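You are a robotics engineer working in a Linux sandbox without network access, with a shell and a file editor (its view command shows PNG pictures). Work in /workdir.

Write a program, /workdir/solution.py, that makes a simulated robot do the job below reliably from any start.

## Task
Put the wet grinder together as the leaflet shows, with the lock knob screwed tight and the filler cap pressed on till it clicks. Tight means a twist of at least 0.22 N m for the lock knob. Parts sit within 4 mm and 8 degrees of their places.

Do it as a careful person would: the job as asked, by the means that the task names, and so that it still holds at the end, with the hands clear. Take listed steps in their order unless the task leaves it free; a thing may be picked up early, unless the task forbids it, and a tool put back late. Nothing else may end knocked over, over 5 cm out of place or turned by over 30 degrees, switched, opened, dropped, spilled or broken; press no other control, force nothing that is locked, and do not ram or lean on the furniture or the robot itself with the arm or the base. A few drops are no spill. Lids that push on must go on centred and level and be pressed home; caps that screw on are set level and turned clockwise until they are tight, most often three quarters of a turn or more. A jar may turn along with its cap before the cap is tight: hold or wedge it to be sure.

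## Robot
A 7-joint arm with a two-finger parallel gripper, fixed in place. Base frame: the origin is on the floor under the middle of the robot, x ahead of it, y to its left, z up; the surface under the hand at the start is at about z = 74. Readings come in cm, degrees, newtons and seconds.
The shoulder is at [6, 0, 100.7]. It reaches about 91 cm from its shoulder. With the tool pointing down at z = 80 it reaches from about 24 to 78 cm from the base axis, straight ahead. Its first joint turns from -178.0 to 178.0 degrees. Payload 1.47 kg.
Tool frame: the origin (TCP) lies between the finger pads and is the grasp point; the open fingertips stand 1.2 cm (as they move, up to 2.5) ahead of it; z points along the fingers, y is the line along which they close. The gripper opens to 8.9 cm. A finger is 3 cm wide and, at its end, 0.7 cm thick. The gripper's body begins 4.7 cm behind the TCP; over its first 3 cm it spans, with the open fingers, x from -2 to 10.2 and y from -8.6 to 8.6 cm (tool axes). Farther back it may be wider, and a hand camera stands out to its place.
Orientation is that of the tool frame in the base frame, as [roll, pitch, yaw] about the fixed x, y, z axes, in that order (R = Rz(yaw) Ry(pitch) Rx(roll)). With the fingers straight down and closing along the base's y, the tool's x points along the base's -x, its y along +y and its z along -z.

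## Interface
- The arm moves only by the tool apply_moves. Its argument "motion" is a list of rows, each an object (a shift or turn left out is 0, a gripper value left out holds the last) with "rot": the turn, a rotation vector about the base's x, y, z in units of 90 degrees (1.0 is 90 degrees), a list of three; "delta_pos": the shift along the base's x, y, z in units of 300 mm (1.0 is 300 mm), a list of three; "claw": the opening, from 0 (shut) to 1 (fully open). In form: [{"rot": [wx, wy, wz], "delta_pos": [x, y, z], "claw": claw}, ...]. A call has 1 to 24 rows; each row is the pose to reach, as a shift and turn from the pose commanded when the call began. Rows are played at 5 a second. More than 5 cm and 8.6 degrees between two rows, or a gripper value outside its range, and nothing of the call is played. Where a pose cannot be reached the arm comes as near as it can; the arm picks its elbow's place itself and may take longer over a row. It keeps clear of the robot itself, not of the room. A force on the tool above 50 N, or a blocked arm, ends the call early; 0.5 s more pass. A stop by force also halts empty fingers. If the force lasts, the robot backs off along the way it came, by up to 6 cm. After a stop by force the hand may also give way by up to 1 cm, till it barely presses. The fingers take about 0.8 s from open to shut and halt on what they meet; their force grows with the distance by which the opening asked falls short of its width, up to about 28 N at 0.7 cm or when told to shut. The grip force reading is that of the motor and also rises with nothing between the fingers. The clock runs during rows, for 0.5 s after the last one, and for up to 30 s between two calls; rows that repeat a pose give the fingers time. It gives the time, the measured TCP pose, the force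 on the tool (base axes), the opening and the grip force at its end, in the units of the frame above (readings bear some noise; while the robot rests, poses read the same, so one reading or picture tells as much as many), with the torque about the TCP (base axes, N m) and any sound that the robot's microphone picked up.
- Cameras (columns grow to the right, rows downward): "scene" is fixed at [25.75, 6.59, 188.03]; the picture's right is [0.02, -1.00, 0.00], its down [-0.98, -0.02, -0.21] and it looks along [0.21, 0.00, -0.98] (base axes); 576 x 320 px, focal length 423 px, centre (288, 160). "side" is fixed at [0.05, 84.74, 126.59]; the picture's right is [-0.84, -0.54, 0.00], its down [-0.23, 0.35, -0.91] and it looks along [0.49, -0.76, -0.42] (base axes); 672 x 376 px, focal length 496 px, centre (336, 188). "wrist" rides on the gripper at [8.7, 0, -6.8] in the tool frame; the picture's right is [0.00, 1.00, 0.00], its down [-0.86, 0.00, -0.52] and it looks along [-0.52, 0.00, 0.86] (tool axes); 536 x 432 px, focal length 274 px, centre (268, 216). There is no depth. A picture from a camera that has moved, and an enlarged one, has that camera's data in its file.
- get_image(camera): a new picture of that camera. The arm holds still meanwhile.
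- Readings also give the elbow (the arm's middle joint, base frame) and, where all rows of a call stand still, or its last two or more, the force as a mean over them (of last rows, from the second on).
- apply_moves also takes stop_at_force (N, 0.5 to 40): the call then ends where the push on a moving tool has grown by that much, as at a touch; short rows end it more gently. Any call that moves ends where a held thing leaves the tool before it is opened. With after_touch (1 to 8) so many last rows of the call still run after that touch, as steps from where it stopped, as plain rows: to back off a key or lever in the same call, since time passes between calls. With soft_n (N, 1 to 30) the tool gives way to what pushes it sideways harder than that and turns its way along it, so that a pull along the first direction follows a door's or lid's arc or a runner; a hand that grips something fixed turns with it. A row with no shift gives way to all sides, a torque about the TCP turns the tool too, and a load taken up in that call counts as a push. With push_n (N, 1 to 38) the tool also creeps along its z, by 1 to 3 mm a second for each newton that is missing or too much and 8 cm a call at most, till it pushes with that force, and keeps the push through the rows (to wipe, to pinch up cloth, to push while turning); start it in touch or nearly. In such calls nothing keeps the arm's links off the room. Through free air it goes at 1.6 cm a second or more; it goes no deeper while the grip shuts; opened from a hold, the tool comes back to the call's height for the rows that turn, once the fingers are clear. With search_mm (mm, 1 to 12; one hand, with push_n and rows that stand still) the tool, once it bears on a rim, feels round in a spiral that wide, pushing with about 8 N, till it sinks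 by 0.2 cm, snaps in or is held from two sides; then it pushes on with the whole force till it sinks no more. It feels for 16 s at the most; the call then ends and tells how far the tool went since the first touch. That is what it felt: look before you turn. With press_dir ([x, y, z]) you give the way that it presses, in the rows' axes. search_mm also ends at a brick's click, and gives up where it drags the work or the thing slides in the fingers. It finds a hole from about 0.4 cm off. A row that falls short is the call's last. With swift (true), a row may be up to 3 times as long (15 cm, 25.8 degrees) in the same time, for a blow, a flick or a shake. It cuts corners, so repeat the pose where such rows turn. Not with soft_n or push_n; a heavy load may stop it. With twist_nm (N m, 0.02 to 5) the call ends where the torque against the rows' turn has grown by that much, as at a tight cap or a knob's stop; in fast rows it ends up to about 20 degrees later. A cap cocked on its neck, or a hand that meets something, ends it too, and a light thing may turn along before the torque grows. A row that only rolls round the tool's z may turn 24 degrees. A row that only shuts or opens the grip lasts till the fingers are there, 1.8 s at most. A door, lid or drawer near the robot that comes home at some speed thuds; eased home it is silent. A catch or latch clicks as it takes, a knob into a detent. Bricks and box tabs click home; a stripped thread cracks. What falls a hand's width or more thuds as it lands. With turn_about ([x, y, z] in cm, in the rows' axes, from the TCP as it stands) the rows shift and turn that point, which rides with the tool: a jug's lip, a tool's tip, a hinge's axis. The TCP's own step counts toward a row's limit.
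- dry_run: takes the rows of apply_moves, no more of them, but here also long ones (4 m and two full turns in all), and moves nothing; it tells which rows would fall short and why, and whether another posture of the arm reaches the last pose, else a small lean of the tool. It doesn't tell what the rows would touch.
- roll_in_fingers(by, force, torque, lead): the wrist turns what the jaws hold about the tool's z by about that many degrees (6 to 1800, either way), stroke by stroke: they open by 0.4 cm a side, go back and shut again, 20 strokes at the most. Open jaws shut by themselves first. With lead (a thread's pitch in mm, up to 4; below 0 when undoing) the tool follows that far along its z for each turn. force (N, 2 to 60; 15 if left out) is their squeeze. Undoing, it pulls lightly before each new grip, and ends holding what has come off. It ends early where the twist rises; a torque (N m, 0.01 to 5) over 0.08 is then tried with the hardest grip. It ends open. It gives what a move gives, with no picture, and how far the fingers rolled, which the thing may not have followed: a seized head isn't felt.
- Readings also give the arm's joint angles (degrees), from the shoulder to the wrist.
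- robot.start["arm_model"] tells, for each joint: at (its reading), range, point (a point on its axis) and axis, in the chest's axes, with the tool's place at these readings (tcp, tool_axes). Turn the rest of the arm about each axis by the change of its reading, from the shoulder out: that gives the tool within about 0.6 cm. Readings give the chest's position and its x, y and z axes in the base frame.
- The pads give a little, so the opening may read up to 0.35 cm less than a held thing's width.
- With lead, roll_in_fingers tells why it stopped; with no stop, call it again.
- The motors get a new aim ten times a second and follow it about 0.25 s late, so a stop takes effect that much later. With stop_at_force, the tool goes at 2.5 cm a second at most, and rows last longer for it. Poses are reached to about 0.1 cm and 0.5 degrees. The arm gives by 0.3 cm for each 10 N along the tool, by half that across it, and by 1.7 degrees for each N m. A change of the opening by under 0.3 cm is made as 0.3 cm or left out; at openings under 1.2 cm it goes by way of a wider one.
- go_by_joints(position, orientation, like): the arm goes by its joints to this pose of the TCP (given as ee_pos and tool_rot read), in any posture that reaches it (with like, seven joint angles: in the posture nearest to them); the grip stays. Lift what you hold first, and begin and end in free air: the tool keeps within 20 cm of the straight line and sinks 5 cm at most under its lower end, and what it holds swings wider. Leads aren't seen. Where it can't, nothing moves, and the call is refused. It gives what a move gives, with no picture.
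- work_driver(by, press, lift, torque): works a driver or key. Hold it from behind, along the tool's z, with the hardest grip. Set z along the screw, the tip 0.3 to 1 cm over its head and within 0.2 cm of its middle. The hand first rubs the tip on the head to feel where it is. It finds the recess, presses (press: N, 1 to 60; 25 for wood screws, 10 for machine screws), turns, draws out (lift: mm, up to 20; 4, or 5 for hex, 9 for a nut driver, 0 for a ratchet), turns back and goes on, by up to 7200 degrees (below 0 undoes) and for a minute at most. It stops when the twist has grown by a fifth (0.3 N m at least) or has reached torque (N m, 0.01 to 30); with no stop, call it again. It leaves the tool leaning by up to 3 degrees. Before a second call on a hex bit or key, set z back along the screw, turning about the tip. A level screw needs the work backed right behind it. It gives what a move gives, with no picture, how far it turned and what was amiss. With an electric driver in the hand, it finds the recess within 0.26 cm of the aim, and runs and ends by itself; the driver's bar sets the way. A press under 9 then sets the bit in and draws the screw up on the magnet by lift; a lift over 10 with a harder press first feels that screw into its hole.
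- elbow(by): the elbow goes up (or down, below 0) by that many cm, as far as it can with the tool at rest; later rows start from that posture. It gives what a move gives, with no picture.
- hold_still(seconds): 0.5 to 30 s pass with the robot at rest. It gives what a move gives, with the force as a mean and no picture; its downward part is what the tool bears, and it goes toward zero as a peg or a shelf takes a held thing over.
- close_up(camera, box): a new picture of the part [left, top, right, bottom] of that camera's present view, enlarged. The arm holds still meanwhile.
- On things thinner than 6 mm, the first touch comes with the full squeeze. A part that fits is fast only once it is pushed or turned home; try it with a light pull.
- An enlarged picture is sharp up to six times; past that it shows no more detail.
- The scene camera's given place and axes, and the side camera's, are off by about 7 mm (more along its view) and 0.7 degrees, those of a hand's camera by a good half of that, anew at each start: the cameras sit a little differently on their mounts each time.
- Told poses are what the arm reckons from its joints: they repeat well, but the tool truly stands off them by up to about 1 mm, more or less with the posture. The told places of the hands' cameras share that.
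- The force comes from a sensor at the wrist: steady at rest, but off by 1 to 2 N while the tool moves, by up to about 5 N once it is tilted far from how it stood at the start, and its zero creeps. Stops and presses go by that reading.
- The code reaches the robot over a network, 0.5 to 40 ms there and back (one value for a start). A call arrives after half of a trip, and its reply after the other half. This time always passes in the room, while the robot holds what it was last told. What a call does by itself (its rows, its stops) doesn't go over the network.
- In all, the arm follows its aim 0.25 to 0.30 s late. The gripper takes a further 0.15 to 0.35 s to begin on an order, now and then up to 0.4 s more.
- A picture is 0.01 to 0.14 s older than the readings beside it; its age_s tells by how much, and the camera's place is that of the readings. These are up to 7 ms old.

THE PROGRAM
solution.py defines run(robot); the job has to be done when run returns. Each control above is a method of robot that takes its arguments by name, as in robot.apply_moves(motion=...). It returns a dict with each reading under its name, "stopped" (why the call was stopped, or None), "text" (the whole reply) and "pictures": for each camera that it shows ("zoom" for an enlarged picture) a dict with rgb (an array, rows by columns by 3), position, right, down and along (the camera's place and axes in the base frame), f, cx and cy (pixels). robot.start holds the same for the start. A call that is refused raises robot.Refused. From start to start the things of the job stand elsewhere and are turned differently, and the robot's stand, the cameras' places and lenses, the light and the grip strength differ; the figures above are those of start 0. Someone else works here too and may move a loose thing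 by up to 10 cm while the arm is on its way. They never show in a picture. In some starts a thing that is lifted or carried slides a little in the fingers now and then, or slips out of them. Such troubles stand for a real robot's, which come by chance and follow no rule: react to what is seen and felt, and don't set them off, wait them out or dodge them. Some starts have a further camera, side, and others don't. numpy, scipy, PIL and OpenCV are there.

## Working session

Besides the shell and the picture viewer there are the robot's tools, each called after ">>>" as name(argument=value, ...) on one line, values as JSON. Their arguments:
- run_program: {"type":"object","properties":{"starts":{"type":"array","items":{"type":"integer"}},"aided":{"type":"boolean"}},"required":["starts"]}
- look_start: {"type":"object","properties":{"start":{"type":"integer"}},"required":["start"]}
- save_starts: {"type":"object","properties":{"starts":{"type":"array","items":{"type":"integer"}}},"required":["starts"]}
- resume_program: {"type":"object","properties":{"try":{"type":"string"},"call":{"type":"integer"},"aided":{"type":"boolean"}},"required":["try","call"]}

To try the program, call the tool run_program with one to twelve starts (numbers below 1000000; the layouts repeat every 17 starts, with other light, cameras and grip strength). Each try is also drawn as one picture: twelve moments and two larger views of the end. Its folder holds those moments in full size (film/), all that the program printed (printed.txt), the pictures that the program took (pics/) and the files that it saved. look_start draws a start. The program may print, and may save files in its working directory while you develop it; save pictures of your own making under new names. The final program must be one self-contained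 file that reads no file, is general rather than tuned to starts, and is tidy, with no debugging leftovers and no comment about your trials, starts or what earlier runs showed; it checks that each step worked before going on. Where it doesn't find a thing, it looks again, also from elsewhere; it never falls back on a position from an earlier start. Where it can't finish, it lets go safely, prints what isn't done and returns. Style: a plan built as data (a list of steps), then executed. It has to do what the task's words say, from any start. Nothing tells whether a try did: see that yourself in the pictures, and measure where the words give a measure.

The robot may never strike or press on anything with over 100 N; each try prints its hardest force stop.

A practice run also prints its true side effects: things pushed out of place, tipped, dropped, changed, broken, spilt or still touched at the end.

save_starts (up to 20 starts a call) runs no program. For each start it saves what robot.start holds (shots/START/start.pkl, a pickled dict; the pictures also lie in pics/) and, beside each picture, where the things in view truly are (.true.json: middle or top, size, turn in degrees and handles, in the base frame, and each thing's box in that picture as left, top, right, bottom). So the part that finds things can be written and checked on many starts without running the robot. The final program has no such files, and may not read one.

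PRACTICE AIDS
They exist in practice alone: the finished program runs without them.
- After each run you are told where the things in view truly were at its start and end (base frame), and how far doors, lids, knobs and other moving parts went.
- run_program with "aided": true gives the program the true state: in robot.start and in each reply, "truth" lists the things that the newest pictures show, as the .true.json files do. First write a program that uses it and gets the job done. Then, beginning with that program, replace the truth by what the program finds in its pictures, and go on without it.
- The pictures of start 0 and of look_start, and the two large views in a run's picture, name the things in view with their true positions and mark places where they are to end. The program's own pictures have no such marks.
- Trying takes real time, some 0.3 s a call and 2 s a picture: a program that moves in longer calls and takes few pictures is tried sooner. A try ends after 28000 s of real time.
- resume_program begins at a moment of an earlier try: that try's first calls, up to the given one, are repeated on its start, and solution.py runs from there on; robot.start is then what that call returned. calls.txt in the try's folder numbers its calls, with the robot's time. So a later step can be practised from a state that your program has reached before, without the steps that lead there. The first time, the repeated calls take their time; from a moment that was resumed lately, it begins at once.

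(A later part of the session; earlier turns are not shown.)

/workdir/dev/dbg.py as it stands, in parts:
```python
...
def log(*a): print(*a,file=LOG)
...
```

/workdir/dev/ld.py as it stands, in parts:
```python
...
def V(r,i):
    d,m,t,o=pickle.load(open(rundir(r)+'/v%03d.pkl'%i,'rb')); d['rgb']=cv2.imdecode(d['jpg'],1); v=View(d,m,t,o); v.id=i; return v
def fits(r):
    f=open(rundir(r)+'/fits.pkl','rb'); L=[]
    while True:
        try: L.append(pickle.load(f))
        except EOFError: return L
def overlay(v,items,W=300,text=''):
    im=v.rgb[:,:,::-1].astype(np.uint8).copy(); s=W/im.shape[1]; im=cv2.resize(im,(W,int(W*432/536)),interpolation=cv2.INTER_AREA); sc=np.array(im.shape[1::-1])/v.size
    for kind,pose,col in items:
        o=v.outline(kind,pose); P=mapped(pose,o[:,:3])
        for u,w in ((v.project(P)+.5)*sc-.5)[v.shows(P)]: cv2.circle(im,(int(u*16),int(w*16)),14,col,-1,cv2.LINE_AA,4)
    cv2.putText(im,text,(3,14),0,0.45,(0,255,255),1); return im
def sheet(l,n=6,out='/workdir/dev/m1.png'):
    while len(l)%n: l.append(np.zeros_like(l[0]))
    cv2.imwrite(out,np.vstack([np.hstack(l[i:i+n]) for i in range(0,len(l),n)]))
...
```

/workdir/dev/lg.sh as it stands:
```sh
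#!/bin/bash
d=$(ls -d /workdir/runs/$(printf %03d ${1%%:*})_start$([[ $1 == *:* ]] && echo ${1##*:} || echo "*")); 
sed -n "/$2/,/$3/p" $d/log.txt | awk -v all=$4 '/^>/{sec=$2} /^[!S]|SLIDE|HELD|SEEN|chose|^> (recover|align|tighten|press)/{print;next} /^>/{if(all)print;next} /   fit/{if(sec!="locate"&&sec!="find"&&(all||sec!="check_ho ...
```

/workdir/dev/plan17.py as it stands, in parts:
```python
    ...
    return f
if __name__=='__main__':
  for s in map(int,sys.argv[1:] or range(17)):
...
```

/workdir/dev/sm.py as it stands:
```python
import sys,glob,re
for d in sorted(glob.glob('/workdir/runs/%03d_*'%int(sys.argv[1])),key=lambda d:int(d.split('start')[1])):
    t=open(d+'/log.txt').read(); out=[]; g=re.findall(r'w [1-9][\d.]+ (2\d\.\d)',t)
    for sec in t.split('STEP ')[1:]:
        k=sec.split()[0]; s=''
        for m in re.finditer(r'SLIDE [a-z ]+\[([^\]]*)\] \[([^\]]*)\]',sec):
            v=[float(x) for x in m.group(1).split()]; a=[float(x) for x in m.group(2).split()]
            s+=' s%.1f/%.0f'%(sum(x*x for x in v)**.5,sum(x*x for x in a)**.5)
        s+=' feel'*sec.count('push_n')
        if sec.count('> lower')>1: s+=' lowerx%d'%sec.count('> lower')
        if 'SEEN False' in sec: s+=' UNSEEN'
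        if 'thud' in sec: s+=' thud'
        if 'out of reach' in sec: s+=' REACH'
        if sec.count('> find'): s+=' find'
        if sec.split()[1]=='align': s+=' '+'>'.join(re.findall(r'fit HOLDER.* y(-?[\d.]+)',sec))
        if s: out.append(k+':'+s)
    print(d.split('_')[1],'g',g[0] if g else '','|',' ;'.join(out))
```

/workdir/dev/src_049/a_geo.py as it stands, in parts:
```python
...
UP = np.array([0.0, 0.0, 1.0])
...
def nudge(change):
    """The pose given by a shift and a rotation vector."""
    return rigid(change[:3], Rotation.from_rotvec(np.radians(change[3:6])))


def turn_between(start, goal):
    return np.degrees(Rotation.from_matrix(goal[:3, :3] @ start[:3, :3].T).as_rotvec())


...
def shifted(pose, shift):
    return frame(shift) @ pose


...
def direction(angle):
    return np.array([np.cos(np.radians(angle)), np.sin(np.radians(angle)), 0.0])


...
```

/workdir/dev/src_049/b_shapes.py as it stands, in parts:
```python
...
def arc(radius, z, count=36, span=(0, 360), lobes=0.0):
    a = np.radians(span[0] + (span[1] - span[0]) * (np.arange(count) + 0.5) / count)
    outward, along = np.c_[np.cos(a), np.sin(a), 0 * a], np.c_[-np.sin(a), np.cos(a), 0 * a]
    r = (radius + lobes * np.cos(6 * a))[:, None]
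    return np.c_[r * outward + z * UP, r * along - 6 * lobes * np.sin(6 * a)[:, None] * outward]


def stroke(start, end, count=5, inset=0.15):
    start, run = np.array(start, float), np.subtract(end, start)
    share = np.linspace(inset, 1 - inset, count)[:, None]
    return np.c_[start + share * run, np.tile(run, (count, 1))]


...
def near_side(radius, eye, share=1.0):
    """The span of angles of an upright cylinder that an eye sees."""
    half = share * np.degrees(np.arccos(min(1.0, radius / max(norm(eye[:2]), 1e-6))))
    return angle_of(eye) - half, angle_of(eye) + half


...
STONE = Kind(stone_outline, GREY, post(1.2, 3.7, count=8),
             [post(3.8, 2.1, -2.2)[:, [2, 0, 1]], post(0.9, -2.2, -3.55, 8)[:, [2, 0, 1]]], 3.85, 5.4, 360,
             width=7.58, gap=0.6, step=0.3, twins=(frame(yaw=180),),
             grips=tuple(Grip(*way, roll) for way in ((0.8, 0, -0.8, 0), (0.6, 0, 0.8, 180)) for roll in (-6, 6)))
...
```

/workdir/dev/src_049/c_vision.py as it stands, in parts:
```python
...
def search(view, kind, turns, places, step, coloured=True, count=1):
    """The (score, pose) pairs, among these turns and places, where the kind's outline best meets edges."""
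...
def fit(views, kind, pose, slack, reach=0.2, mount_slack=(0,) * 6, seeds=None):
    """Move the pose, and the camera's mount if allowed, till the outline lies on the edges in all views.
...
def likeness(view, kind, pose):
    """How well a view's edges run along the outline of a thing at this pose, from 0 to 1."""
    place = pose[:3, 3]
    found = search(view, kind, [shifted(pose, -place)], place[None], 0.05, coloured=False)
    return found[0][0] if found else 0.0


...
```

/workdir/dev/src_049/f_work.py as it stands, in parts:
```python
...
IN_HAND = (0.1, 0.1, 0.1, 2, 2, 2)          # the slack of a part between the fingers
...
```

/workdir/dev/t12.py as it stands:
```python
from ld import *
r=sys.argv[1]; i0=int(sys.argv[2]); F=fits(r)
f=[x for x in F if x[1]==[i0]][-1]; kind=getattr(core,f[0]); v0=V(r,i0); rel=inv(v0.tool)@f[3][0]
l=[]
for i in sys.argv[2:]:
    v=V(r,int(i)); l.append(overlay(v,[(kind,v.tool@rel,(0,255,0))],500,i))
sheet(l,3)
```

View /workdir/dev/m1.png

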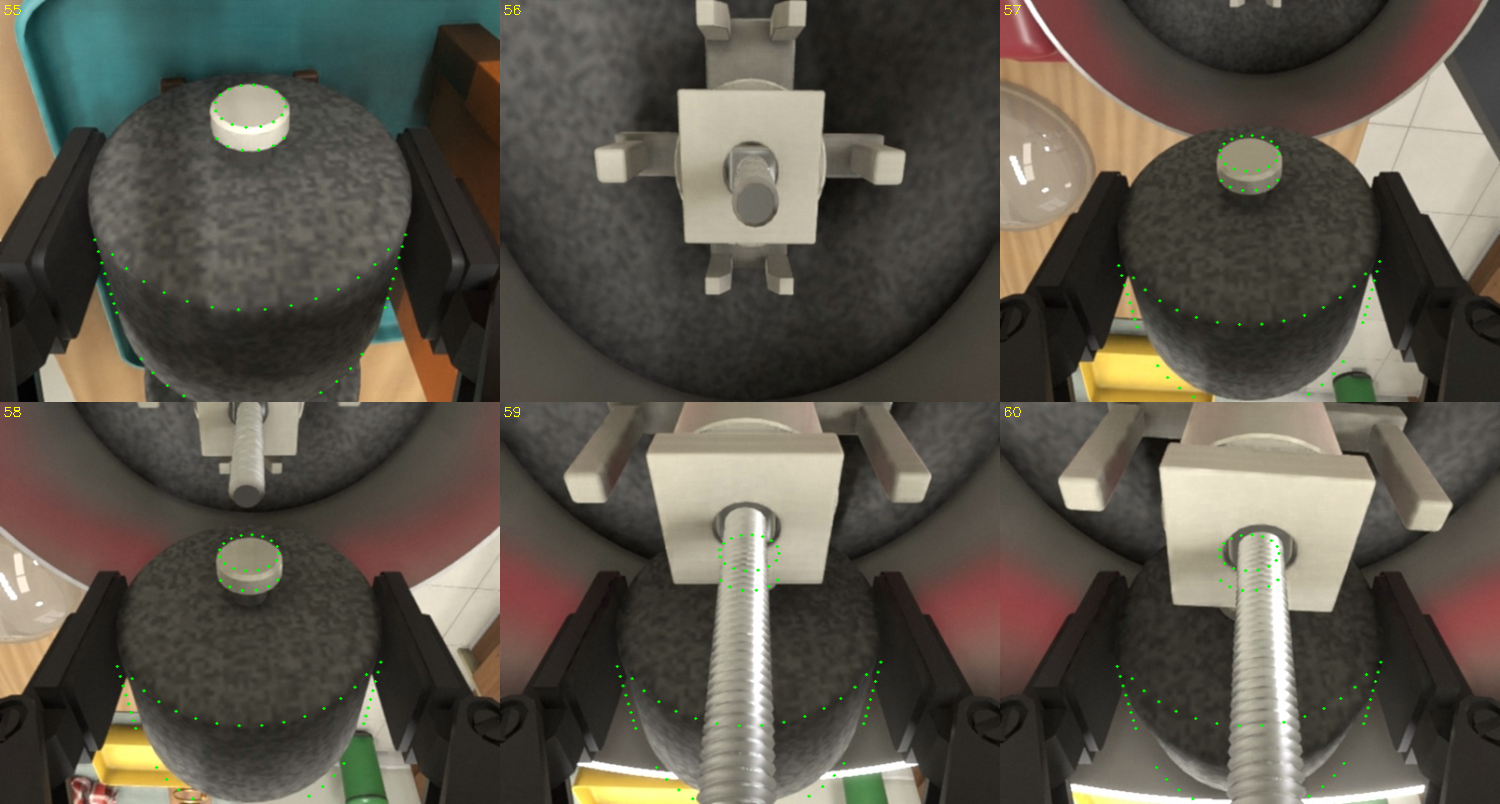

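```bash
cd /workdir/dev; ./lg.sh 49:31 "STEP 8" "> recover" 1 | grep -v "^> find" | awk '/> pick/{p=1} p' | cut -c1-150 | head -70
```

```text
> pick second wiper
 482.3 2 [38.64,18.05,90.66] [-179.8,-18.1,29.5] F [0.2,-0.5,0.2] M [0.08,0.05,0.08] w 2.6 0.2
 485.5 13 [41.51,19.5,88.61] [180.0,-9.1,82.8] F [0.0,-0.7,0.3] M [0.1,0.01,0.03] w 2.6 0.0 
 488.7 13 [44.4,20.96,86.44] [-180.0,0.0,136.1] F [0.1,-0.7,0.1] M [0.11,0.02,0.03] w 2.6 0.0 
 fit WIPER [72] [43.96 21.28 80.97] y-43.9 t0.0 d [-0.01 0. -0. ] q0.96
 fit WIPER [71,72] [43.91 21.34 81.05] y-43.9 t0.0 d [ 0. -0. 0.08] q0.79
 489.9 3 [44.45,20.89,84.73] [-179.9,0.0,136.1] F [0.4,-0.5,0.4] M [0.07,0.07,0.03] w 2.6 0.0 
 490.9 2 [44.44,20.92,84.27] [-179.9,0.0,136.1] F [-0.1,-0.6,0.1] M [0.08,0.0,0.03] w 2.6 0.0 
 491.9 2 [44.32,20.95,83.95] [-180.0,0.0,136.1] F [0.0,-0.5,0.2] M [0.08,0.02,0.03] w 2.6 0.1 
 493.9 7 {sf: 5} [44.3,20.95,82.05] [-179.9,0.0,136.1] F [0.4,-0.5,-0.1] M [0.07,0.06,0.03] w 2.6 0.0 
 495.4 2 [44.29,20.96,82.03] [-179.9,0.0,136.1] F [0.3,-0.5,0.1] M [0.06,0.07,0.02] w 1.52 27.6
 fit WIPER [73] [43.89 21.31 81.04] y-43.8 t1.2 d [-0.01 -0.02 -0.02] q0.79
 HELD second wiper pick [0.54 0. 0.98] seen-held (([-0.01,-0.02, 0.02]),([ 0.12,-1.2 ,-0.08]))
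> lift second wiper
 497.7 8 [44.28,20.95,84.56] [-180.0,0.0,136.1] F [0.3,-0.7,0.4] M [0.09,0.05,0.03] w 1.48 27.7 
> sight roller holder
 500.1 9 [44.24,20.94,102.55] [-179.9,0.0,136.1] F [0.0,-0.7,-0.3] M [0.1,0.02,0.03] w 1.48 27.5 
 504.3 18 [21.23,36.3,103.4] [179.9,0.1,48.7] F [0.3,-0.5,-0.1] M [0.08,0.05,0.03] w 1.48 27.6 
 fit HOLDER [74] [25.97 41.84 92.35] y-131.5 t0.0 d [-0.02 -0.01 0. ] q0.88
 505.8 4 [23.22,38.72,103.19] [179.9,0.1,48.7] F [0.1,-0.7,-0.1] M [0.1,0.03,0.03] w 1.48 27.8 
 507.2 4 [23.2,38.67,98.69] [179.9,0.2,48.7] F [0.0,-1.0,0.1] M [0.08,0.07,0.03] w 1.48 28.3 
> check_hold
 fit WIPER [75] [23.57 39.09 97.66] y-131.9 t0.4 d [ 0.04 0.02 -0.03] q0.64
 fit WIPER [75] [23.53 39.07 97.47] y-131.3 t1.4 d [-0. -0. -0.23] q0.59
 fit WIPER [75] [23.53 39.08 97.47] y-131.3 t1.4 d [-0. -0. -0.07] q0.61
 508.6 4 [23.15,38.7,97.52] [179.9,0.2,48.7] F [-0.4,-1.4,-0.3] M [0.03,0.08,0.03] w 1.48 27.7 
 509.6 2 [23.14,38.69,96.99] [179.9,0.2,48.7] F [-0.4,-1.4,-0.3] M [0.03,0.08,0.04] w 1.48 27.4 
 510.6 2 [23.15,38.7,96.63] [-179.9,0.3,48.7] F [-2.1,-3.1,0.6] M [-0.1,0.22,0.03] w 1.48 27.8 
> lower second wiper
 513.4 24 {sf: 6.0} [23.16,38.79,95.05] [-179.9,0.4,48.6] F [0.1,-0.2,0.4] M [-0.03,0.19,0.02] w 1.48 28.0 stopped in row 11: FORCE
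 514.5 16 {sf: 6.0} [23.18,38.79,95.05] [-179.9,0.4,48.7] F [-1.7,-1.6,1.4] M [-0.08,0.28,0.04] w 1.48 28.0 stopped in row 3: FORCE
> check_hold
 fit WIPER [76] [23.51 39.19 94.05] y-131.7 t1.0 d [ 0.01 -0.01 -0.01] q0.45
 fit WIPER [76] [23.51 39.2 94.04] y-131.5 t1.0 d [-0. -0. -0.02] q0.45
 fit WIPER [76] [23.51 39.2 93.98] y-131.5 t1.5 d [0. 0. 0.03] q0.52
 fit WIPER [76] [23.52 39.21 94.25] y-131.1 t15.8 d [ 0.01 0.01 -0.06] q0.48
 522.8 2 {'push_n': 10,} [23.25,38.57,94.99] [-179.4,-2.4,48.8] F [-0.3,0.3,1.7] M [-0.05,0.19,0.04] w 1.48 28.0 the tool went since the first touch: 
 524.1 16 {sf: 6.0} [23.24,38.58,94.99] [-179.4,-2.4,48.8] F [0.2,0.2,1.0] M [-0.01,0.14,0.03] w 1.48 27.8 stopped in row 4: FORCE
> check_hold
 fit WIPER [77] [23.62 39.06 94. ] y-131.5 t1.1 d [ 0.03 0.03 -0.02] q0.54
 fit WIPER [77] [23.59 39.03 93.96] y-131.4 t0.9 d [ 0. 0. -0.06] q0.52
 fit WIPER [77] [23.59 39.03 94.19] y-131.4 t1.2 d [-0. -0. 0.03] q0.61
 fit WIPER [77] [23.59 39.02 94.31] y-131.2 t11.3 d [-0. -0. 0.03] q0.66
 SLIDE second wiper [ 0. -0. -0.3] [ 0.06 10.1 0.17]
 541.4 2 {'push_n': 10,} [23.4,38.53,94.95] [-179.0,-2.9,48.2] F [-4.9,0.9,6.5] M [0.07,0.24,0.13] w 1.48 27.6 the tool went since the first touch: [0
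 542.5 17 {sf: 6.0} [23.39,38.55,94.98] [-179.0,-2.8,48.7] F [-0.7,-0.5,1.5] M [0.07,0.07,0.05] w 1.48 28.1 stopped in row 3: FORCE
> check_hold
 fit WIPER [78] [23.74 39.02 94.31] y-131.1 t12.1 d [0. 0.02 0. ] q0.62
 fit WIPER [78] [23.74 39. 94.3 ] y-131.1 t12.3 d [ 0. 0. -0.01] q0.61
 fit WIPER [78] [23.73 39. 94.29] y-131.1 t12.4 d [-0. -0. 0.02] q0.62
 fit WIPER [78] [23.73 38.99 94.31] y-131.2 t9.4 d [-0. -0.01 0.04] q0.61
 545.2 10 [23.43,38.51,98.72] [-179.0,-2.8,48.7] F [-0.3,-1.1,0.5] M [0.08,0.03,0.03] w 1.48 28.0 
 546.6 4 [23.48,38.45,104.52] [-179.0,-2.8,48.7] F [0.3,-0.5,-0.2] M [0.08,0.05,0.03] w 1.48 27.3 
 548.0 4 [23.32,38.84,104.5] [-179.9,10.1,48.7] F [0.0,-0.7,0.2] M [0.1,0.0,0.01] w 1.48 28.0 
 549.6 5 [23.59,39.07,98.96] [-179.8,9.9,48.6] F [3.3,3.3,7.4] M [-0.08,0.16,0.01] w 1.48 28.2 
> check_hold
 fit WIPER [79] [23.88 39.38 98.14] y-132.1 t2.2 d [ 0.04 -0.01 -0.04] q0.64
 fit WIPER [79] [23.84 39.39 98.18] y-131.5 t1.1 d [-0. -0. 0.] q0.50
 fit WIPER [79] [23.84 39.39 98.18] y-131.5 t1.1 d [ 0. -0. 0.04] q0.50
 551.0 4 [23.58,39.08,97.66] [180.0,9.3,48.4] F [8.3,8.3,9.8] M [0.01,0.06,0.04] w 1.48 28.3 
 552.2 3 [23.32,38.81,98.44] [179.8,10.1,48.5] F [0.2,-0.4,-0.1] M [0.05,0.02,0.01] w 1.48 27.5 
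! transfer the arm fell short of its aim or touched something lk 0.34
> recover
```

```bash
cd /workdir/dev; for r in 46 47 48 49; do python sm.py $r 2>/dev/null; done | cut -c1-250
```

```text
start7 g  | 
start7 g 27.4 | 
start21 g 27.5 | 0: lowerx2
start22 g 27.8 | 1: s1.3/0 s0.2/1
start25 g 27.4 | 1: s0.7/1
start26 g 27.4 | 1: s0.3/1 ;8: s0.4/0 ;9: s0.1/9 ;12: s0.6/1
start27 g 27.2 | 11: REACH
start28 g  | 
start29 g 21.4 | 1: s0.2/0 ;4: UNSEEN
start30 g 27.9 | 1: s0.1/0 ;3: s0.2/2 ;6: s0.7/1
start31 g 27.5 | 10: s1.3/0 UNSEEN find
start32 g 27.2 | 
start33 g 24.5 | 0: lowerx2 ;1: s1.1/1 s0.1/1 ;4: UNSEEN ;9: s0.2/18 feel
start36 g 25.7 | 0: lowerx2 ;9: s0.1/9 ;11: REACH ;12: REACH
start21 g 27.8 | 0: lowerx2 ;4: -137.5
start28 g 27.7 | 4: 136.1
start31 g 27.7 | 1: s0.5/1 ;4: -131.8 ;8: s0.3/10 feel feel lowerx2
start34 g 23.6 | 1: s0.2/1 ;4: -176.1 ;10: s0.2/0
start35 g 27.5 | 4: -174.8
start37 g 24.4 | 1: s0.2/1 s0.8/1 ;4: -134.5 ;7: s0.1/1
start40 g 28.2 | 0: lowerx2 ;1: s0.4/1 s0.7/2 feel ;4: -134.1>-128.9 ;5: s0.1/6 s0.1/16 s0.3/3 s0.1/2 s0.1/1 feel feel feel feel feel feel feel lowerx4 find ;6: find
start41 g 27.5 | 4: -176.9 ;5: s0.2/2 ;6: s0.1/1
start42 g 22.6 | 1: s1.0/1 ;4: -130.2
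start46 g 27.0 | 1: s0.2/1 feel ;4: -175.4 ;6: s0.2/1
start47 g 27.7 | 0: lowerx2 ;1: s0.5/2 s0.1/0 feel ;4: -176.3
start53 g 27.9 | 0: lowerx2 ;1: s0.4/1 ;4: 134.5
```

```bash
cd /workdir/dev; python t12.py 49:31 73 74 75 76 77 79
```

```text
(no output)
```

View /workdir/dev/m1.png

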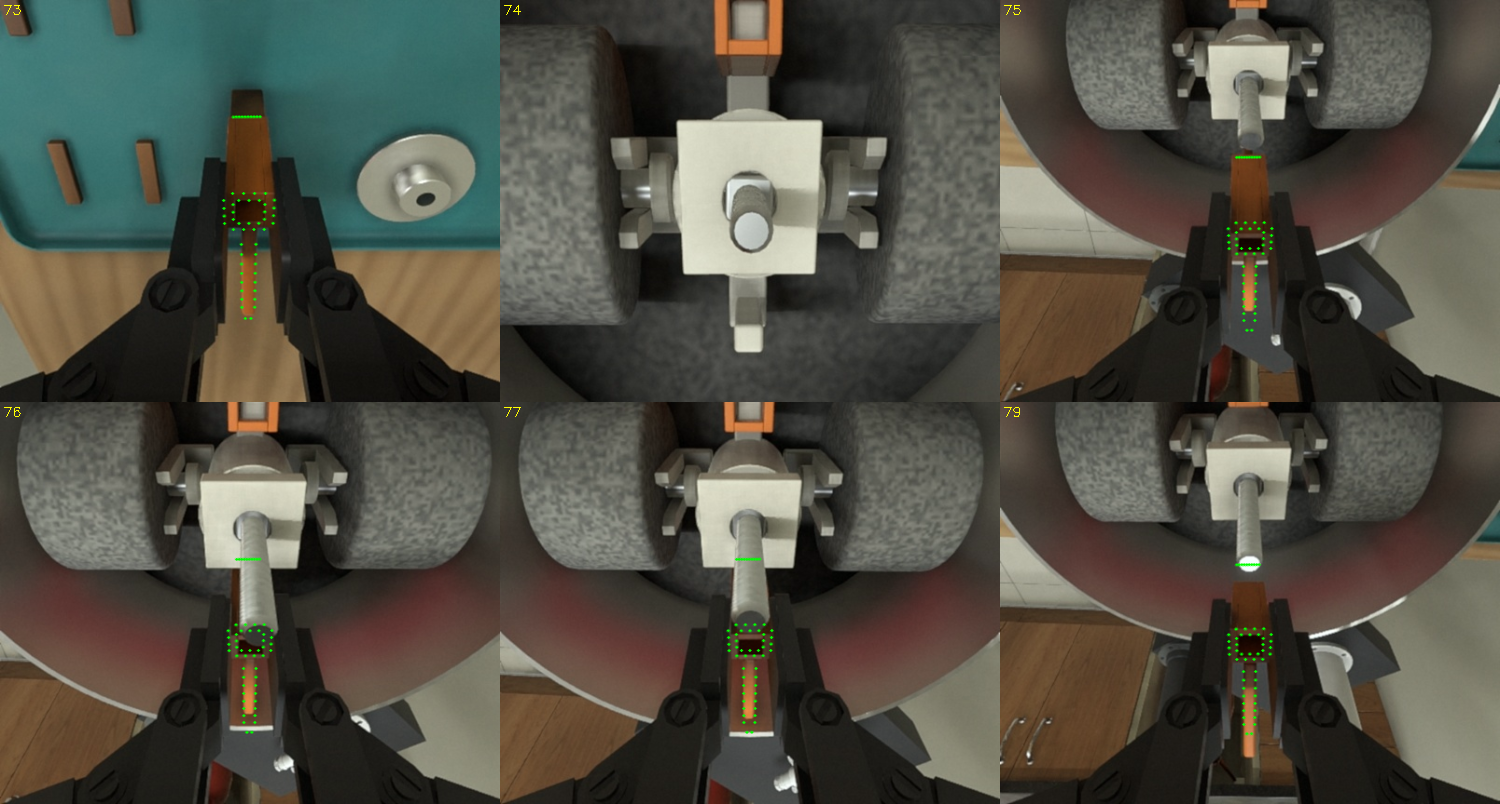

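```bash
cd /workdir/dev; cat > holds.py <<'E'
from ld import *
import re
def holds(runs,kindname):
    """(run, pick view, [check views with a flag: touched])"""
    out=[]
    for r in runs:
        for d in sorted(glob.glob('/workdir/runs/%03d_*'%r)):
            name='%d:%s'%(r,d.split('start')[1]); cur=None; sec=None; touched=False
            for line in open(d+'/log.txt'):
                if line.startswith('>'):
                    sec=line.split()[1]; n=int(line.split()[-1])
                    if sec=='lower': touched=True
                    if sec=='check_hold' and cur: cur[2].append((n+1,touched))
                    if sec=='pick': cur=None; touched=False
                if line.startswith('   fit') and sec=='pick': last=line
                if 'HELD' in line and last.split()[1]==kindname:
                    cur=(name,int(re.search(r'\[(\d+)\]',last).group(1)),[]); out.append(cur)
    return out
def seen0(r,i0):
    f=[x for x in fits(r) if x[1]==[i0]][-1]; v0=V(r,i0); return v0,inv(v0.tool)@f[3][0]
E
cat > t13.py <<'E'
from holds import *
import dataclasses
def full(eye):
    eye = eye[[1, 2, 0]]
    edges = [stroke(3.8 * direction(a) - 2 * UP, 3.8 * direction(a) + 2 * UP, 8) for a in near_side(3.8, eye)]
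    for end in (-2.0,2.0):
        edges+=[arc(3.74,end,40) if eye[2]/end>2 else arc(3.74, end, 14, near_side(3.8, eye, 0.8))]
    if eye[2] < -5.0:
        edges += [arc(0.79, -3.55, 16), arc(0.9, -3.0, 6, near_side(0.9, eye, 0.8))]
    return np.vstack(edges)[:, [2, 0, 1, 5, 3, 4]]
K=dataclasses.replace(STONE,outline=full)
def brute(v,K,before):
    tool=v.tool; place=before[:3,3]; res=[]
    places=np.array([place+dz*UP+dx*tool[:3,0] for dz in np.arange(-1.4,0.4,0.05) for dx in np.arange(-0.4,0.41,0.05)])
    for a in range(-30,31,2):
        t=nudge([0,0,0,*a*tool[:3,1]])@shifted(before,-place)
        for s,p in search(v,K,[t],places,0.08,coloured=False): res.append((s,a,p))
    return sorted(res,key=lambda x:-x[0])
if __name__=='__main__':
    l=[]
    for a in sys.argv[1:]:
        r,i0,i=a.split('/'); v0,rel=seen0(r,int(i0)); v=V(r,int(i)); before=v.tool@rel
        res=brute(v,K,before); s,ang,p=res[0]
        p,q,_=fit([v],K,p,(0.2,0.2,0.3,3,3,2),0.1); now=inv(v.tool)@p
        print(a,'score %.2f'%s,'l0 %.2f'%likeness(v,K,before),'q %.2f'%q,(now-rel)[:3,3],turn_between(rel,now),[(round(x[0],2),x[1]) for x in res[:5]])
        l.append(overlay(v,[(K,p,(0,255,0))],500,a))
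    sheet(l,3)
E
python - <<'E'
from holds import *
for h in holds([48,49],'STONE'): print(h[0],h[1],[x[0] for x in h[2]][:4],end=' | ')
E
python t13.py 49:40/55/55 49:40/55/57 49:40/55/58 49:40/55/62
```

```text
48:21 59 [61, 62] | 48:21 68 [70, 71] | 48:22 44 [46, 47] | 48:22 53 [55, 56] | 48:25 48 [50, 51] | 48:25 57 [59, 60] | 48:26 46 [48, 49] | 48:26 55 [57, 58] | 48:27 45 [47, 48] | 48:27 54 [56, 57] | 48:29 45 [47, 48] | 48:29 58 [60, 61] | 48:30 49 [51, 52] | 48:30 57 [59, 60] | 48:31 47 [49, 50] | 48:31 56 [] | 48:31 60 [62, 63] | 48:32 45 [47, 48] | 48:32 54 [56, 57] | 48:33 53 [55, 56] | 48:33 63 [65, 66] | 48:36 53 [55, 56] | 48:36 61 [63, 64] | 49:21 54 [56, 57] | 49:21 63 [65, 66] | 49:28 49 [51, 52] | 49:28 58 [60, 61] | 49:31 49 [51, 52] | 49:31 58 [60, 61] | 49:34 47 [49, 50] | 49:34 56 [58, 59] | 49:35 48 [50, 51] | 49:35 57 [59, 60] | 49:37 48 [50, 51] | 49:37 57 [59, 60] | 49:40 55 [57, 58, 59, 60] | 49:40 89 [91, 92, 93] | 49:41 46 [48, 49] | 49:41 54 [56, 57] | 49:42 55 [57, 58] | 49:42 63 [65, 66] | 49:46 49 [51, 52] | 49:46 58 [60, 61] | 49:47 56 [58, 59] | 49:47 64 [66, 67] | 49:53 54 [56, 57] | 49:53 62 [64, 65] | 49:40/55/55 score 0.53 l0 0.47 q 0.90 [-0.04  0.    0.03] [-0.   -0.15  0.  ] [(np.float64(0.53), 0), (np.float64(0.45), 2), (np.float64(0.43), -2), (np.float64(0.4), 4), (np.float64(0.39), -4)]
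49:40/55/57 score 0.53 l0 0.10 q 0.68 [-0.32  0.    0.34] [-0.    1.8  -0.06] [(np.float64(0.53), 2), (np.float64(0.45), 0), (np.float64(0.41), 4), (np.float64(0.39), 8), (np.float64(0.38), -2)]
49:40/55/58 score 0.48 l0 0.09 q 0.73 [-0.31 -0.    0.33] [-0.    1.91 -0.07] [(np.float64(0.48), 2), (np.float64(0.41), 0), (np.float64(0.37), 4), (np.float64(0.33), 6), (np.float64(0.32), -2)]
49:40/55/62 score 0.55 l0 0.10 q 0.55 [-0.38  0.02  0.18] [-0.07 21.88 -0.36] [(np.float64(0.55), 22), (np.float64(0.54), 20), (np.float64(0.37), 18), (np.float64(0.33), 16), (np.float64(0.31), 26)]
```

View /workdir/dev/m1.png

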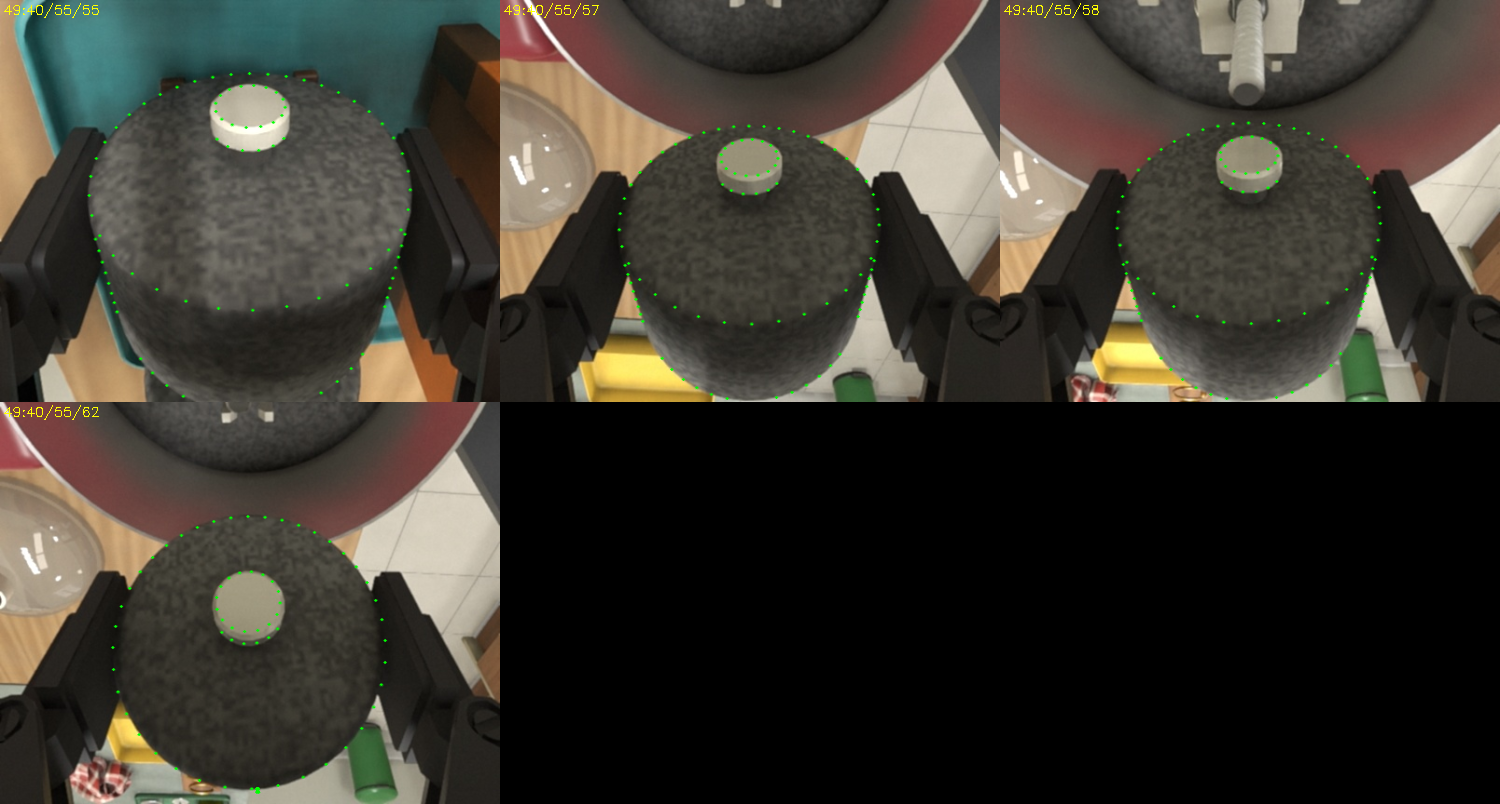

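```bash
cd /workdir/dev; cat > t14.py <<'E'
from t13 import *
kn=sys.argv[1]; K=K if kn=='STONE' else getattr(core,kn)
for r,i0,ch in holds([48,49],kn):
    v0,rel=seen0(r,i0); s=''
    p,q,_=fit([v0],K,v0.tool@rel,IN_HAND,0.1); rel=inv(v0.tool)@p
    for i,touched in ch:
        if touched: continue
        v=V(r,i); before=v.tool@rel; res=brute(v,K,before); sc,ang,p=res[0]
        p,q,_=fit([v],K,p,(0.2,0.2,0.3,3,3,2),0.1); now=inv(v.tool)@p; d=(now-rel)[:3,3]
        s+=' | %d l0 %.2f l %.2f q%.2f x%5.2f z%5.2f a%5.1f'%(i,likeness(v,K,before),likeness(v,K,p),q,d[0],d[2],turn_between(rel,now)[1])
    print(r,i0,s,flush=True)
E
time python t14.py STONE
```

```text
48:21 59  | 61 l0 0.51 l 0.51 q0.84 x-0.00 z 0.01 a  0.1 | 62 l0 0.51 l 0.51 q0.84 x 0.00 z 0.01 a  0.2
48:21 68  | 70 l0 0.46 l 0.45 q0.82 x 0.00 z 0.01 a  0.2 | 71 l0 0.42 l 0.42 q0.84 x 0.01 z 0.01 a  0.2
48:22 44  | 46 l0 0.48 l 0.47 q0.82 x 0.00 z 0.01 a  0.1 | 47 l0 0.46 l 0.46 q0.74 x 0.00 z 0.01 a  0.2
48:22 53  | 55 l0 0.43 l 0.44 q0.81 x-0.01 z 0.01 a  0.1 | 56 l0 0.44 l 0.43 q0.79 x 0.00 z 0.02 a  0.2
48:25 48  | 50 l0 0.49 l 0.50 q0.89 x-0.01 z 0.01 a  0.0 | 51 l0 0.54 l 0.55 q0.90 x-0.01 z 0.01 a  0.1
48:25 57  | 59 l0 0.52 l 0.52 q0.84 x 0.01 z 0.00 a  0.1 | 60 l0 0.49 l 0.49 q0.77 x 0.01 z 0.00 a  0.1
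48:26 46  | 48 l0 0.48 l 0.49 q0.82 x-0.01 z 0.01 a  0.1 | 49 l0 0.50 l 0.51 q0.80 x 0.00 z 0.01 a  0.2
48:26 55  | 57 l0 0.43 l 0.42 q0.70 x-0.01 z 0.01 a  0.1 | 58 l0 0.42 l 0.43 q0.77 x 0.01 z 0.00 a  0.1
48:27 45  | 47 l0 0.50 l 0.51 q0.74 x-0.00 z-0.00 a -0.1 | 48 l0 0.51 l 0.51 q0.79 x-0.01 z-0.00 a -0.1
48:27 54  | 56 l0 0.45 l 0.44 q0.86 x 0.00 z 0.01 a  0.1 | 57 l0 0.42 l 0.43 q0.88 x 0.01 z 0.01 a  0.2
48:29 45  | 47 l0 0.48 l 0.48 q0.79 x-0.05 z-0.00 a -0.7 | 48 l0 0.45 l 0.47 q0.78 x-0.04 z-0.00 a -0.6
48:29 58  | 60 l0 0.43 l 0.42 q0.60 x-0.02 z 0.01 a -0.0 | 61 l0 0.41 l 0.41 q0.78 x 0.01 z 0.01 a  0.1
48:30 49  | 51 l0 0.41 l 0.42 q0.72 x-0.01 z 0.02 a  0.1 | 52 l0 0.39 l 0.40 q0.75 x-0.00 z 0.02 a  0.1
48:30 57  | 59 l0 0.47 l 0.47 q0.74 x-0.00 z 0.00 a  0.0 | 60 l0 0.45 l 0.45 q0.74 x 0.00 z 0.01 a  0.1
48:31 47  | 49 l0 0.49 l 0.48 q0.80 x 0.01 z 0.01 a  0.2 | 50 l0 0.49 l 0.49 q0.80 x 0.01 z 0.01 a  0.2
48:31 56 
48:31 60  | 62 l0 0.48 l 0.49 q0.87 x-0.01 z 0.01 a -0.1 | 63 l0 0.45 l 0.46 q0.87 x 0.00 z 0.01 a  0.1
48:32 45  | 47 l0 0.51 l 0.49 q0.83 x-0.00 z 0.00 a  0.1 | 48 l0 0.50 l 0.51 q0.83 x 0.01 z 0.00 a  0.2
48:32 54  | 56 l0 0.43 l 0.44 q0.80 x 0.00 z 0.01 a  0.1 | 57 l0 0.46 l 0.48 q0.87 x 0.01 z 0.01 a  0.2
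48:33 53  | 55 l0 0.42 l 0.50 q0.80 x-0.03 z 0.06 a  0.5 | 56 l0 0.43 l 0.52 q0.74 x-0.03 z 0.07 a  0.7
48:33 63  | 65 l0 0.49 l 0.49 q0.79 x-0.01 z 0.01 a  0.2 | 66 l0 0.45 l 0.45 q0.84 x 0.00 z 0.01 a  0.3
48:36 53  | 55 l0 0.41 l 0.42 q0.78 x-0.02 z 0.02 a  0.2 | 56 l0 0.39 l 0.39 q0.78 x 0.00 z 0.01 a  0.2
48:36 61  | 63 l0 0.49 l 0.49 q0.79 x-0.01 z 0.01 a -0.1 | 64 l0 0.49 l 0.48 q0.78 x 0.01 z 0.00 a  0.1
49:21 54  | 56 l0 0.50 l 0.52 q0.88 x-0.02 z 0.00 a -0.1 | 57 l0 0.50 l 0.51 q0.80 x-0.01 z 0.01 a -0.0
49:21 63  | 65 l0 0.43 l 0.44 q0.74 x-0.00 z 0.01 a  0.1 | 66 l0 0.43 l 0.44 q0.83 x 0.01 z 0.01 a  0.3
49:28 49  | 51 l0 0.49 l 0.50 q0.80 x 0.00 z 0.00 a  0.1 | 52 l0 0.51 l 0.51 q0.78 x 0.01 z 0.01 a  0.2
49:28 58  | 60 l0 0.45 l 0.45 q0.81 x-0.00 z 0.00 a -0.1 | 61 l0 0.44 l 0.45 q0.82 x 0.01 z 0.00 a  0.0
49:31 49  | 51 l0 0.45 l 0.47 q0.81 x 0.02 z 0.01 a  0.2 | 52 l0 0.50 l 0.50 q0.80 x 0.01 z 0.01 a  0.2
49:31 58  | 60 l0 0.48 l 0.48 q0.82 x-0.00 z 0.01 a  0.2 | 61 l0 0.46 l 0.44 q0.88 x 0.01 z 0.01 a  0.2
49:34 47  | 49 l0 0.48 l 0.48 q0.80 x 0.01 z 0.00 a  0.2 | 50 l0 0.48 l 0.49 q0.83 x 0.01 z-0.00 a  0.1
49:34 56  | 58 l0 0.46 l 0.46 q0.87 x 0.01 z 0.00 a  0.2 | 59 l0 0.46 l 0.45 q0.88 x 0.00 z 0.01 a  0.2
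49:35 48  | 50 l0 0.44 l 0.45 q0.84 x-0.00 z 0.01 a  0.1 | 51 l0 0.47 l 0.48 q0.79 x 0.00 z 0.01 a  0.3
49:35 57  | 59 l0 0.39 l 0.40 q0.74 x-0.01 z 0.01 a  0.1 | 60 l0 0.43 l 0.42 q0.78 x 0.00 z 0.01 a  0.1
49:37 48  | 50 l0 0.52 l 0.52 q0.82 x-0.01 z 0.01 a  0.0 | 51 l0 0.53 l 0.53 q0.83 x-0.00 z 0.01 a  0.1
49:37 57  | 59 l0 0.47 l 0.47 q0.88 x-0.00 z 0.01 a  0.1 | 60 l0 0.47 l 0.49 q0.87 x 0.01 z 0.01 a  0.1
49:40 55  | 57 l0 0.13 l 0.47 q0.69 x-0.29 z 0.31 a  2.0 | 58 l0 0.09 l 0.41 q0.74 x-0.27 z 0.30 a  2.0
49:40 89  | 91 l0 0.04 l 0.48 q0.78 x-0.34 z 0.22 a  1.6 | 92 l0 0.04 l 0.44 q0.80 x-0.32 z 0.21 a  1.6
49:41 46  | 48 l0 0.52 l 0.53 q0.87 x 0.00 z-0.00 a -0.0 | 49 l0 0.25 l 0.55 q0.86 x-0.10 z 0.25 a  1.8
49:41 54  | 56 l0 0.09 l 0.50 q0.83 x-0.33 z 0.33 a  1.3 | 57 l0 0.12 l 0.44 q0.79 x-0.32 z 0.33 a  1.3
49:42 55  | 57 l0 0.47 l 0.43 q0.84 x-0.02 z-0.01 a  0.2 | 58 l0 0.47 l 0.48 q0.84 x-0.00 z-0.01 a  0.2
49:42 63  | 65 l0 0.47 l 0.48 q0.78 x 0.00 z 0.00 a -0.1 | 66 l0 0.49 l 0.50 q0.78 x 0.01 z 0.00 a  0.0
49:46 49  | 51 l0 0.38 l 0.49 q0.86 x-0.04 z 0.06 a  0.3 | 52 l0 0.43 l 0.50 q0.82 x-0.04 z 0.06 a  0.4
49:46 58  | 60 l0 0.05 l 0.39 q0.69 x-0.22 z 0.20 a  1.6 | 61 l0 0.14 l 0.43 q0.75 x-0.21 z 0.20 a  1.6
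49:47 56  | 58 l0 0.51 l 0.50 q0.86 x-0.00 z 0.00 a -0.0 | 59 l0 0.46 l 0.47 q0.79 x-0.00 z 0.01 a -0.0
49:47 64  | 66 l0 0.51 l 0.51 q0.83 x 0.00 z 0.01 a  0.1 | 67 l0 0.56 l 0.56 q0.75 x 0.00 z 0.01 a  0.1
49:53 54  | 56 l0 0.49 l 0.49 q0.77 x-0.00 z 0.01 a  0.2 | 57 l0 0.42 l 0.43 q0.84 x 0.01 z 0.00 a  0.1
49:53 62  | 64 l0 0.51 l 0.51 q0.83 x 0.00 z 0.00 a  0.1 | 65 l0 0.50 l 0.50 q0.78 x 0.01 z 0.00 a  0.1
real	1m17.815s
user	1m9.733s
sys	0m7.894s
```

```bash
cd /workdir/dev; time python t14.py WIPER
```

```text
48:21 76  | 78 l0 0.50 l 0.53 q0.81 x 0.00 z-0.01 a -0.3
48:21 83  | 85 l0 0.49 l 0.51 q0.95 x-0.07 z 0.06 a  0.1
48:22 61  | 63 l0 0.42 l 0.45 q0.73 x-0.03 z 0.03 a -0.1
48:22 68  | 70 l0 0.50 l 0.50 q0.84 x-0.16 z 0.15 a -0.1
48:25 66  | 68 l0 0.49 l 0.53 q0.78 x-0.06 z 0.05 a -0.2
48:25 73  | 75 l0 0.52 l 0.54 q0.91 x-0.06 z 0.05 a  0.3
48:26 63  | 65 l0 0.40 l 0.42 q0.70 x-0.06 z 0.06 a -0.6
48:26 70  | 72 l0 0.41 l 0.40 q0.79 x 0.23 z-0.25 a  1.3
48:27 62  | 64 l0 0.47 l 0.50 q0.77 x 0.13 z-0.11 a  1.8
48:27 69  | 71 l0 0.51 l 0.52 q0.88 x-0.02 z 0.03 a -0.2
48:29 66  | 68 l0 0.42 l 0.46 q0.80 x 0.17 z-0.13 a  2.1
48:29 73  | 75 l0 0.45 l 0.44 q0.86 x-0.01 z 0.02 a -0.5
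48:30 66  | 68 l0 0.13 l 0.40 q0.69 x 0.15 z 0.57 a -2.2
48:30 73  | 75 l0 0.45 l 0.44 q0.79 x-0.03 z 0.04 a -0.1
48:31 68  | 70 l0 0.54 l 0.55 q0.83 x 0.02 z-0.01 a  2.1
48:31 75  | 77 l0 0.44 l 0.53 q0.93 x-0.06 z 0.03 a  2.2
48:32 62  | 64 l0 0.48 l 0.46 q0.77 x-0.03 z 0.03 a -0.2
48:32 69  | 71 l0 0.46 l 0.47 q0.88 x-0.03 z 0.03 a -0.1
48:33 71  | 73 l0 0.44 l 0.46 q0.67 x-0.12 z 0.10 a  0.2
48:33 78  | 80 l0 0.42 l 0.45 q0.88 x-0.05 z 0.03 a  0.4
48:36 70  | 72 l0 0.42 l 0.45 q0.66 x-0.10 z 0.10 a  0.1
48:36 77  | 79 l0 0.45 l 0.45 q0.95 x-0.04 z 0.04 a -0.2
49:21 71  | 73 l0 0.44 l 0.50 q0.81 x-0.03 z 0.03 a -0.2
49:21 78  | 80 l0 0.41 l 0.42 q0.80 x-0.03 z 0.01 a  0.1
49:28 66  | 68 l0 0.47 l 0.47 q0.75 x-0.07 z 0.06 a  0.2
49:28 73  | 75 l0 0.46 l 0.48 q0.86 x-0.02 z-0.00 a  0.1
49:31 66  | 68 l0 0.54 l 0.55 q0.77 x-0.04 z 0.04 a -0.2
49:31 73  | 75 l0 0.26 l 0.46 q0.70 x-0.44 z 0.05 a  8.5
49:31 84  | 86 l0 0.53 l 0.53 q0.95 x-0.05 z 0.05 a  0.1
49:34 64  | 66 l0 0.52 l 0.52 q0.78 x-0.08 z 0.07 a  0.3
49:34 71  | 73 l0 0.54 l 0.56 q0.89 x-0.02 z 0.02 a  0.0
49:35 65  | 67 l0 0.44 l 0.47 q0.78 x-0.11 z 0.10 a  0.1
49:35 72  | 74 l0 0.48 l 0.49 q0.98 x-0.03 z 0.02 a  0.1
49:37 65  | 67 l0 0.51 l 0.56 q0.84 x 0.11 z-0.08 a  1.8
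49:37 72  | 74 l0 0.55 l 0.55 q0.98 x-0.05 z 0.05 a  0.1
49:41 62  | 64 l0 0.51 l 0.53 q0.72 x-0.04 z 0.05 a -0.0
49:41 69  | 71 l0 0.32 l 0.52 q0.86 x-0.05 z 0.04 a  2.8
49:42 72  | 74 l0 0.49 l 0.50 q0.75 x-0.01 z 0.01 a  0.3
49:42 79  | 81 l0 0.47 l 0.47 q0.77 x 0.14 z-0.16 a -0.6
49:46 66  | 68 l0 0.26 l 0.51 q0.83 x 0.05 z 0.09 a -4.0
49:46 73  | 75 l0 0.50 l 0.51 q0.95 x-0.02 z 0.03 a -0.2
49:47 72  | 74 l0 0.44 l 0.47 q0.86 x-0.08 z 0.07 a  0.2
49:47 79  | 81 l0 0.42 l 0.50 q0.86 x 0.02 z 0.01 a -0.4
49:53 71  | 73 l0 0.43 l 0.47 q0.73 x-0.12 z 0.10 a  0.0
49:53 78  | 80 l0 0.44 l 0.44 q0.93 x 0.00 z-0.01 a -0.2
real	0m33.526s
user	0m29.702s
sys	0m3.935s
```

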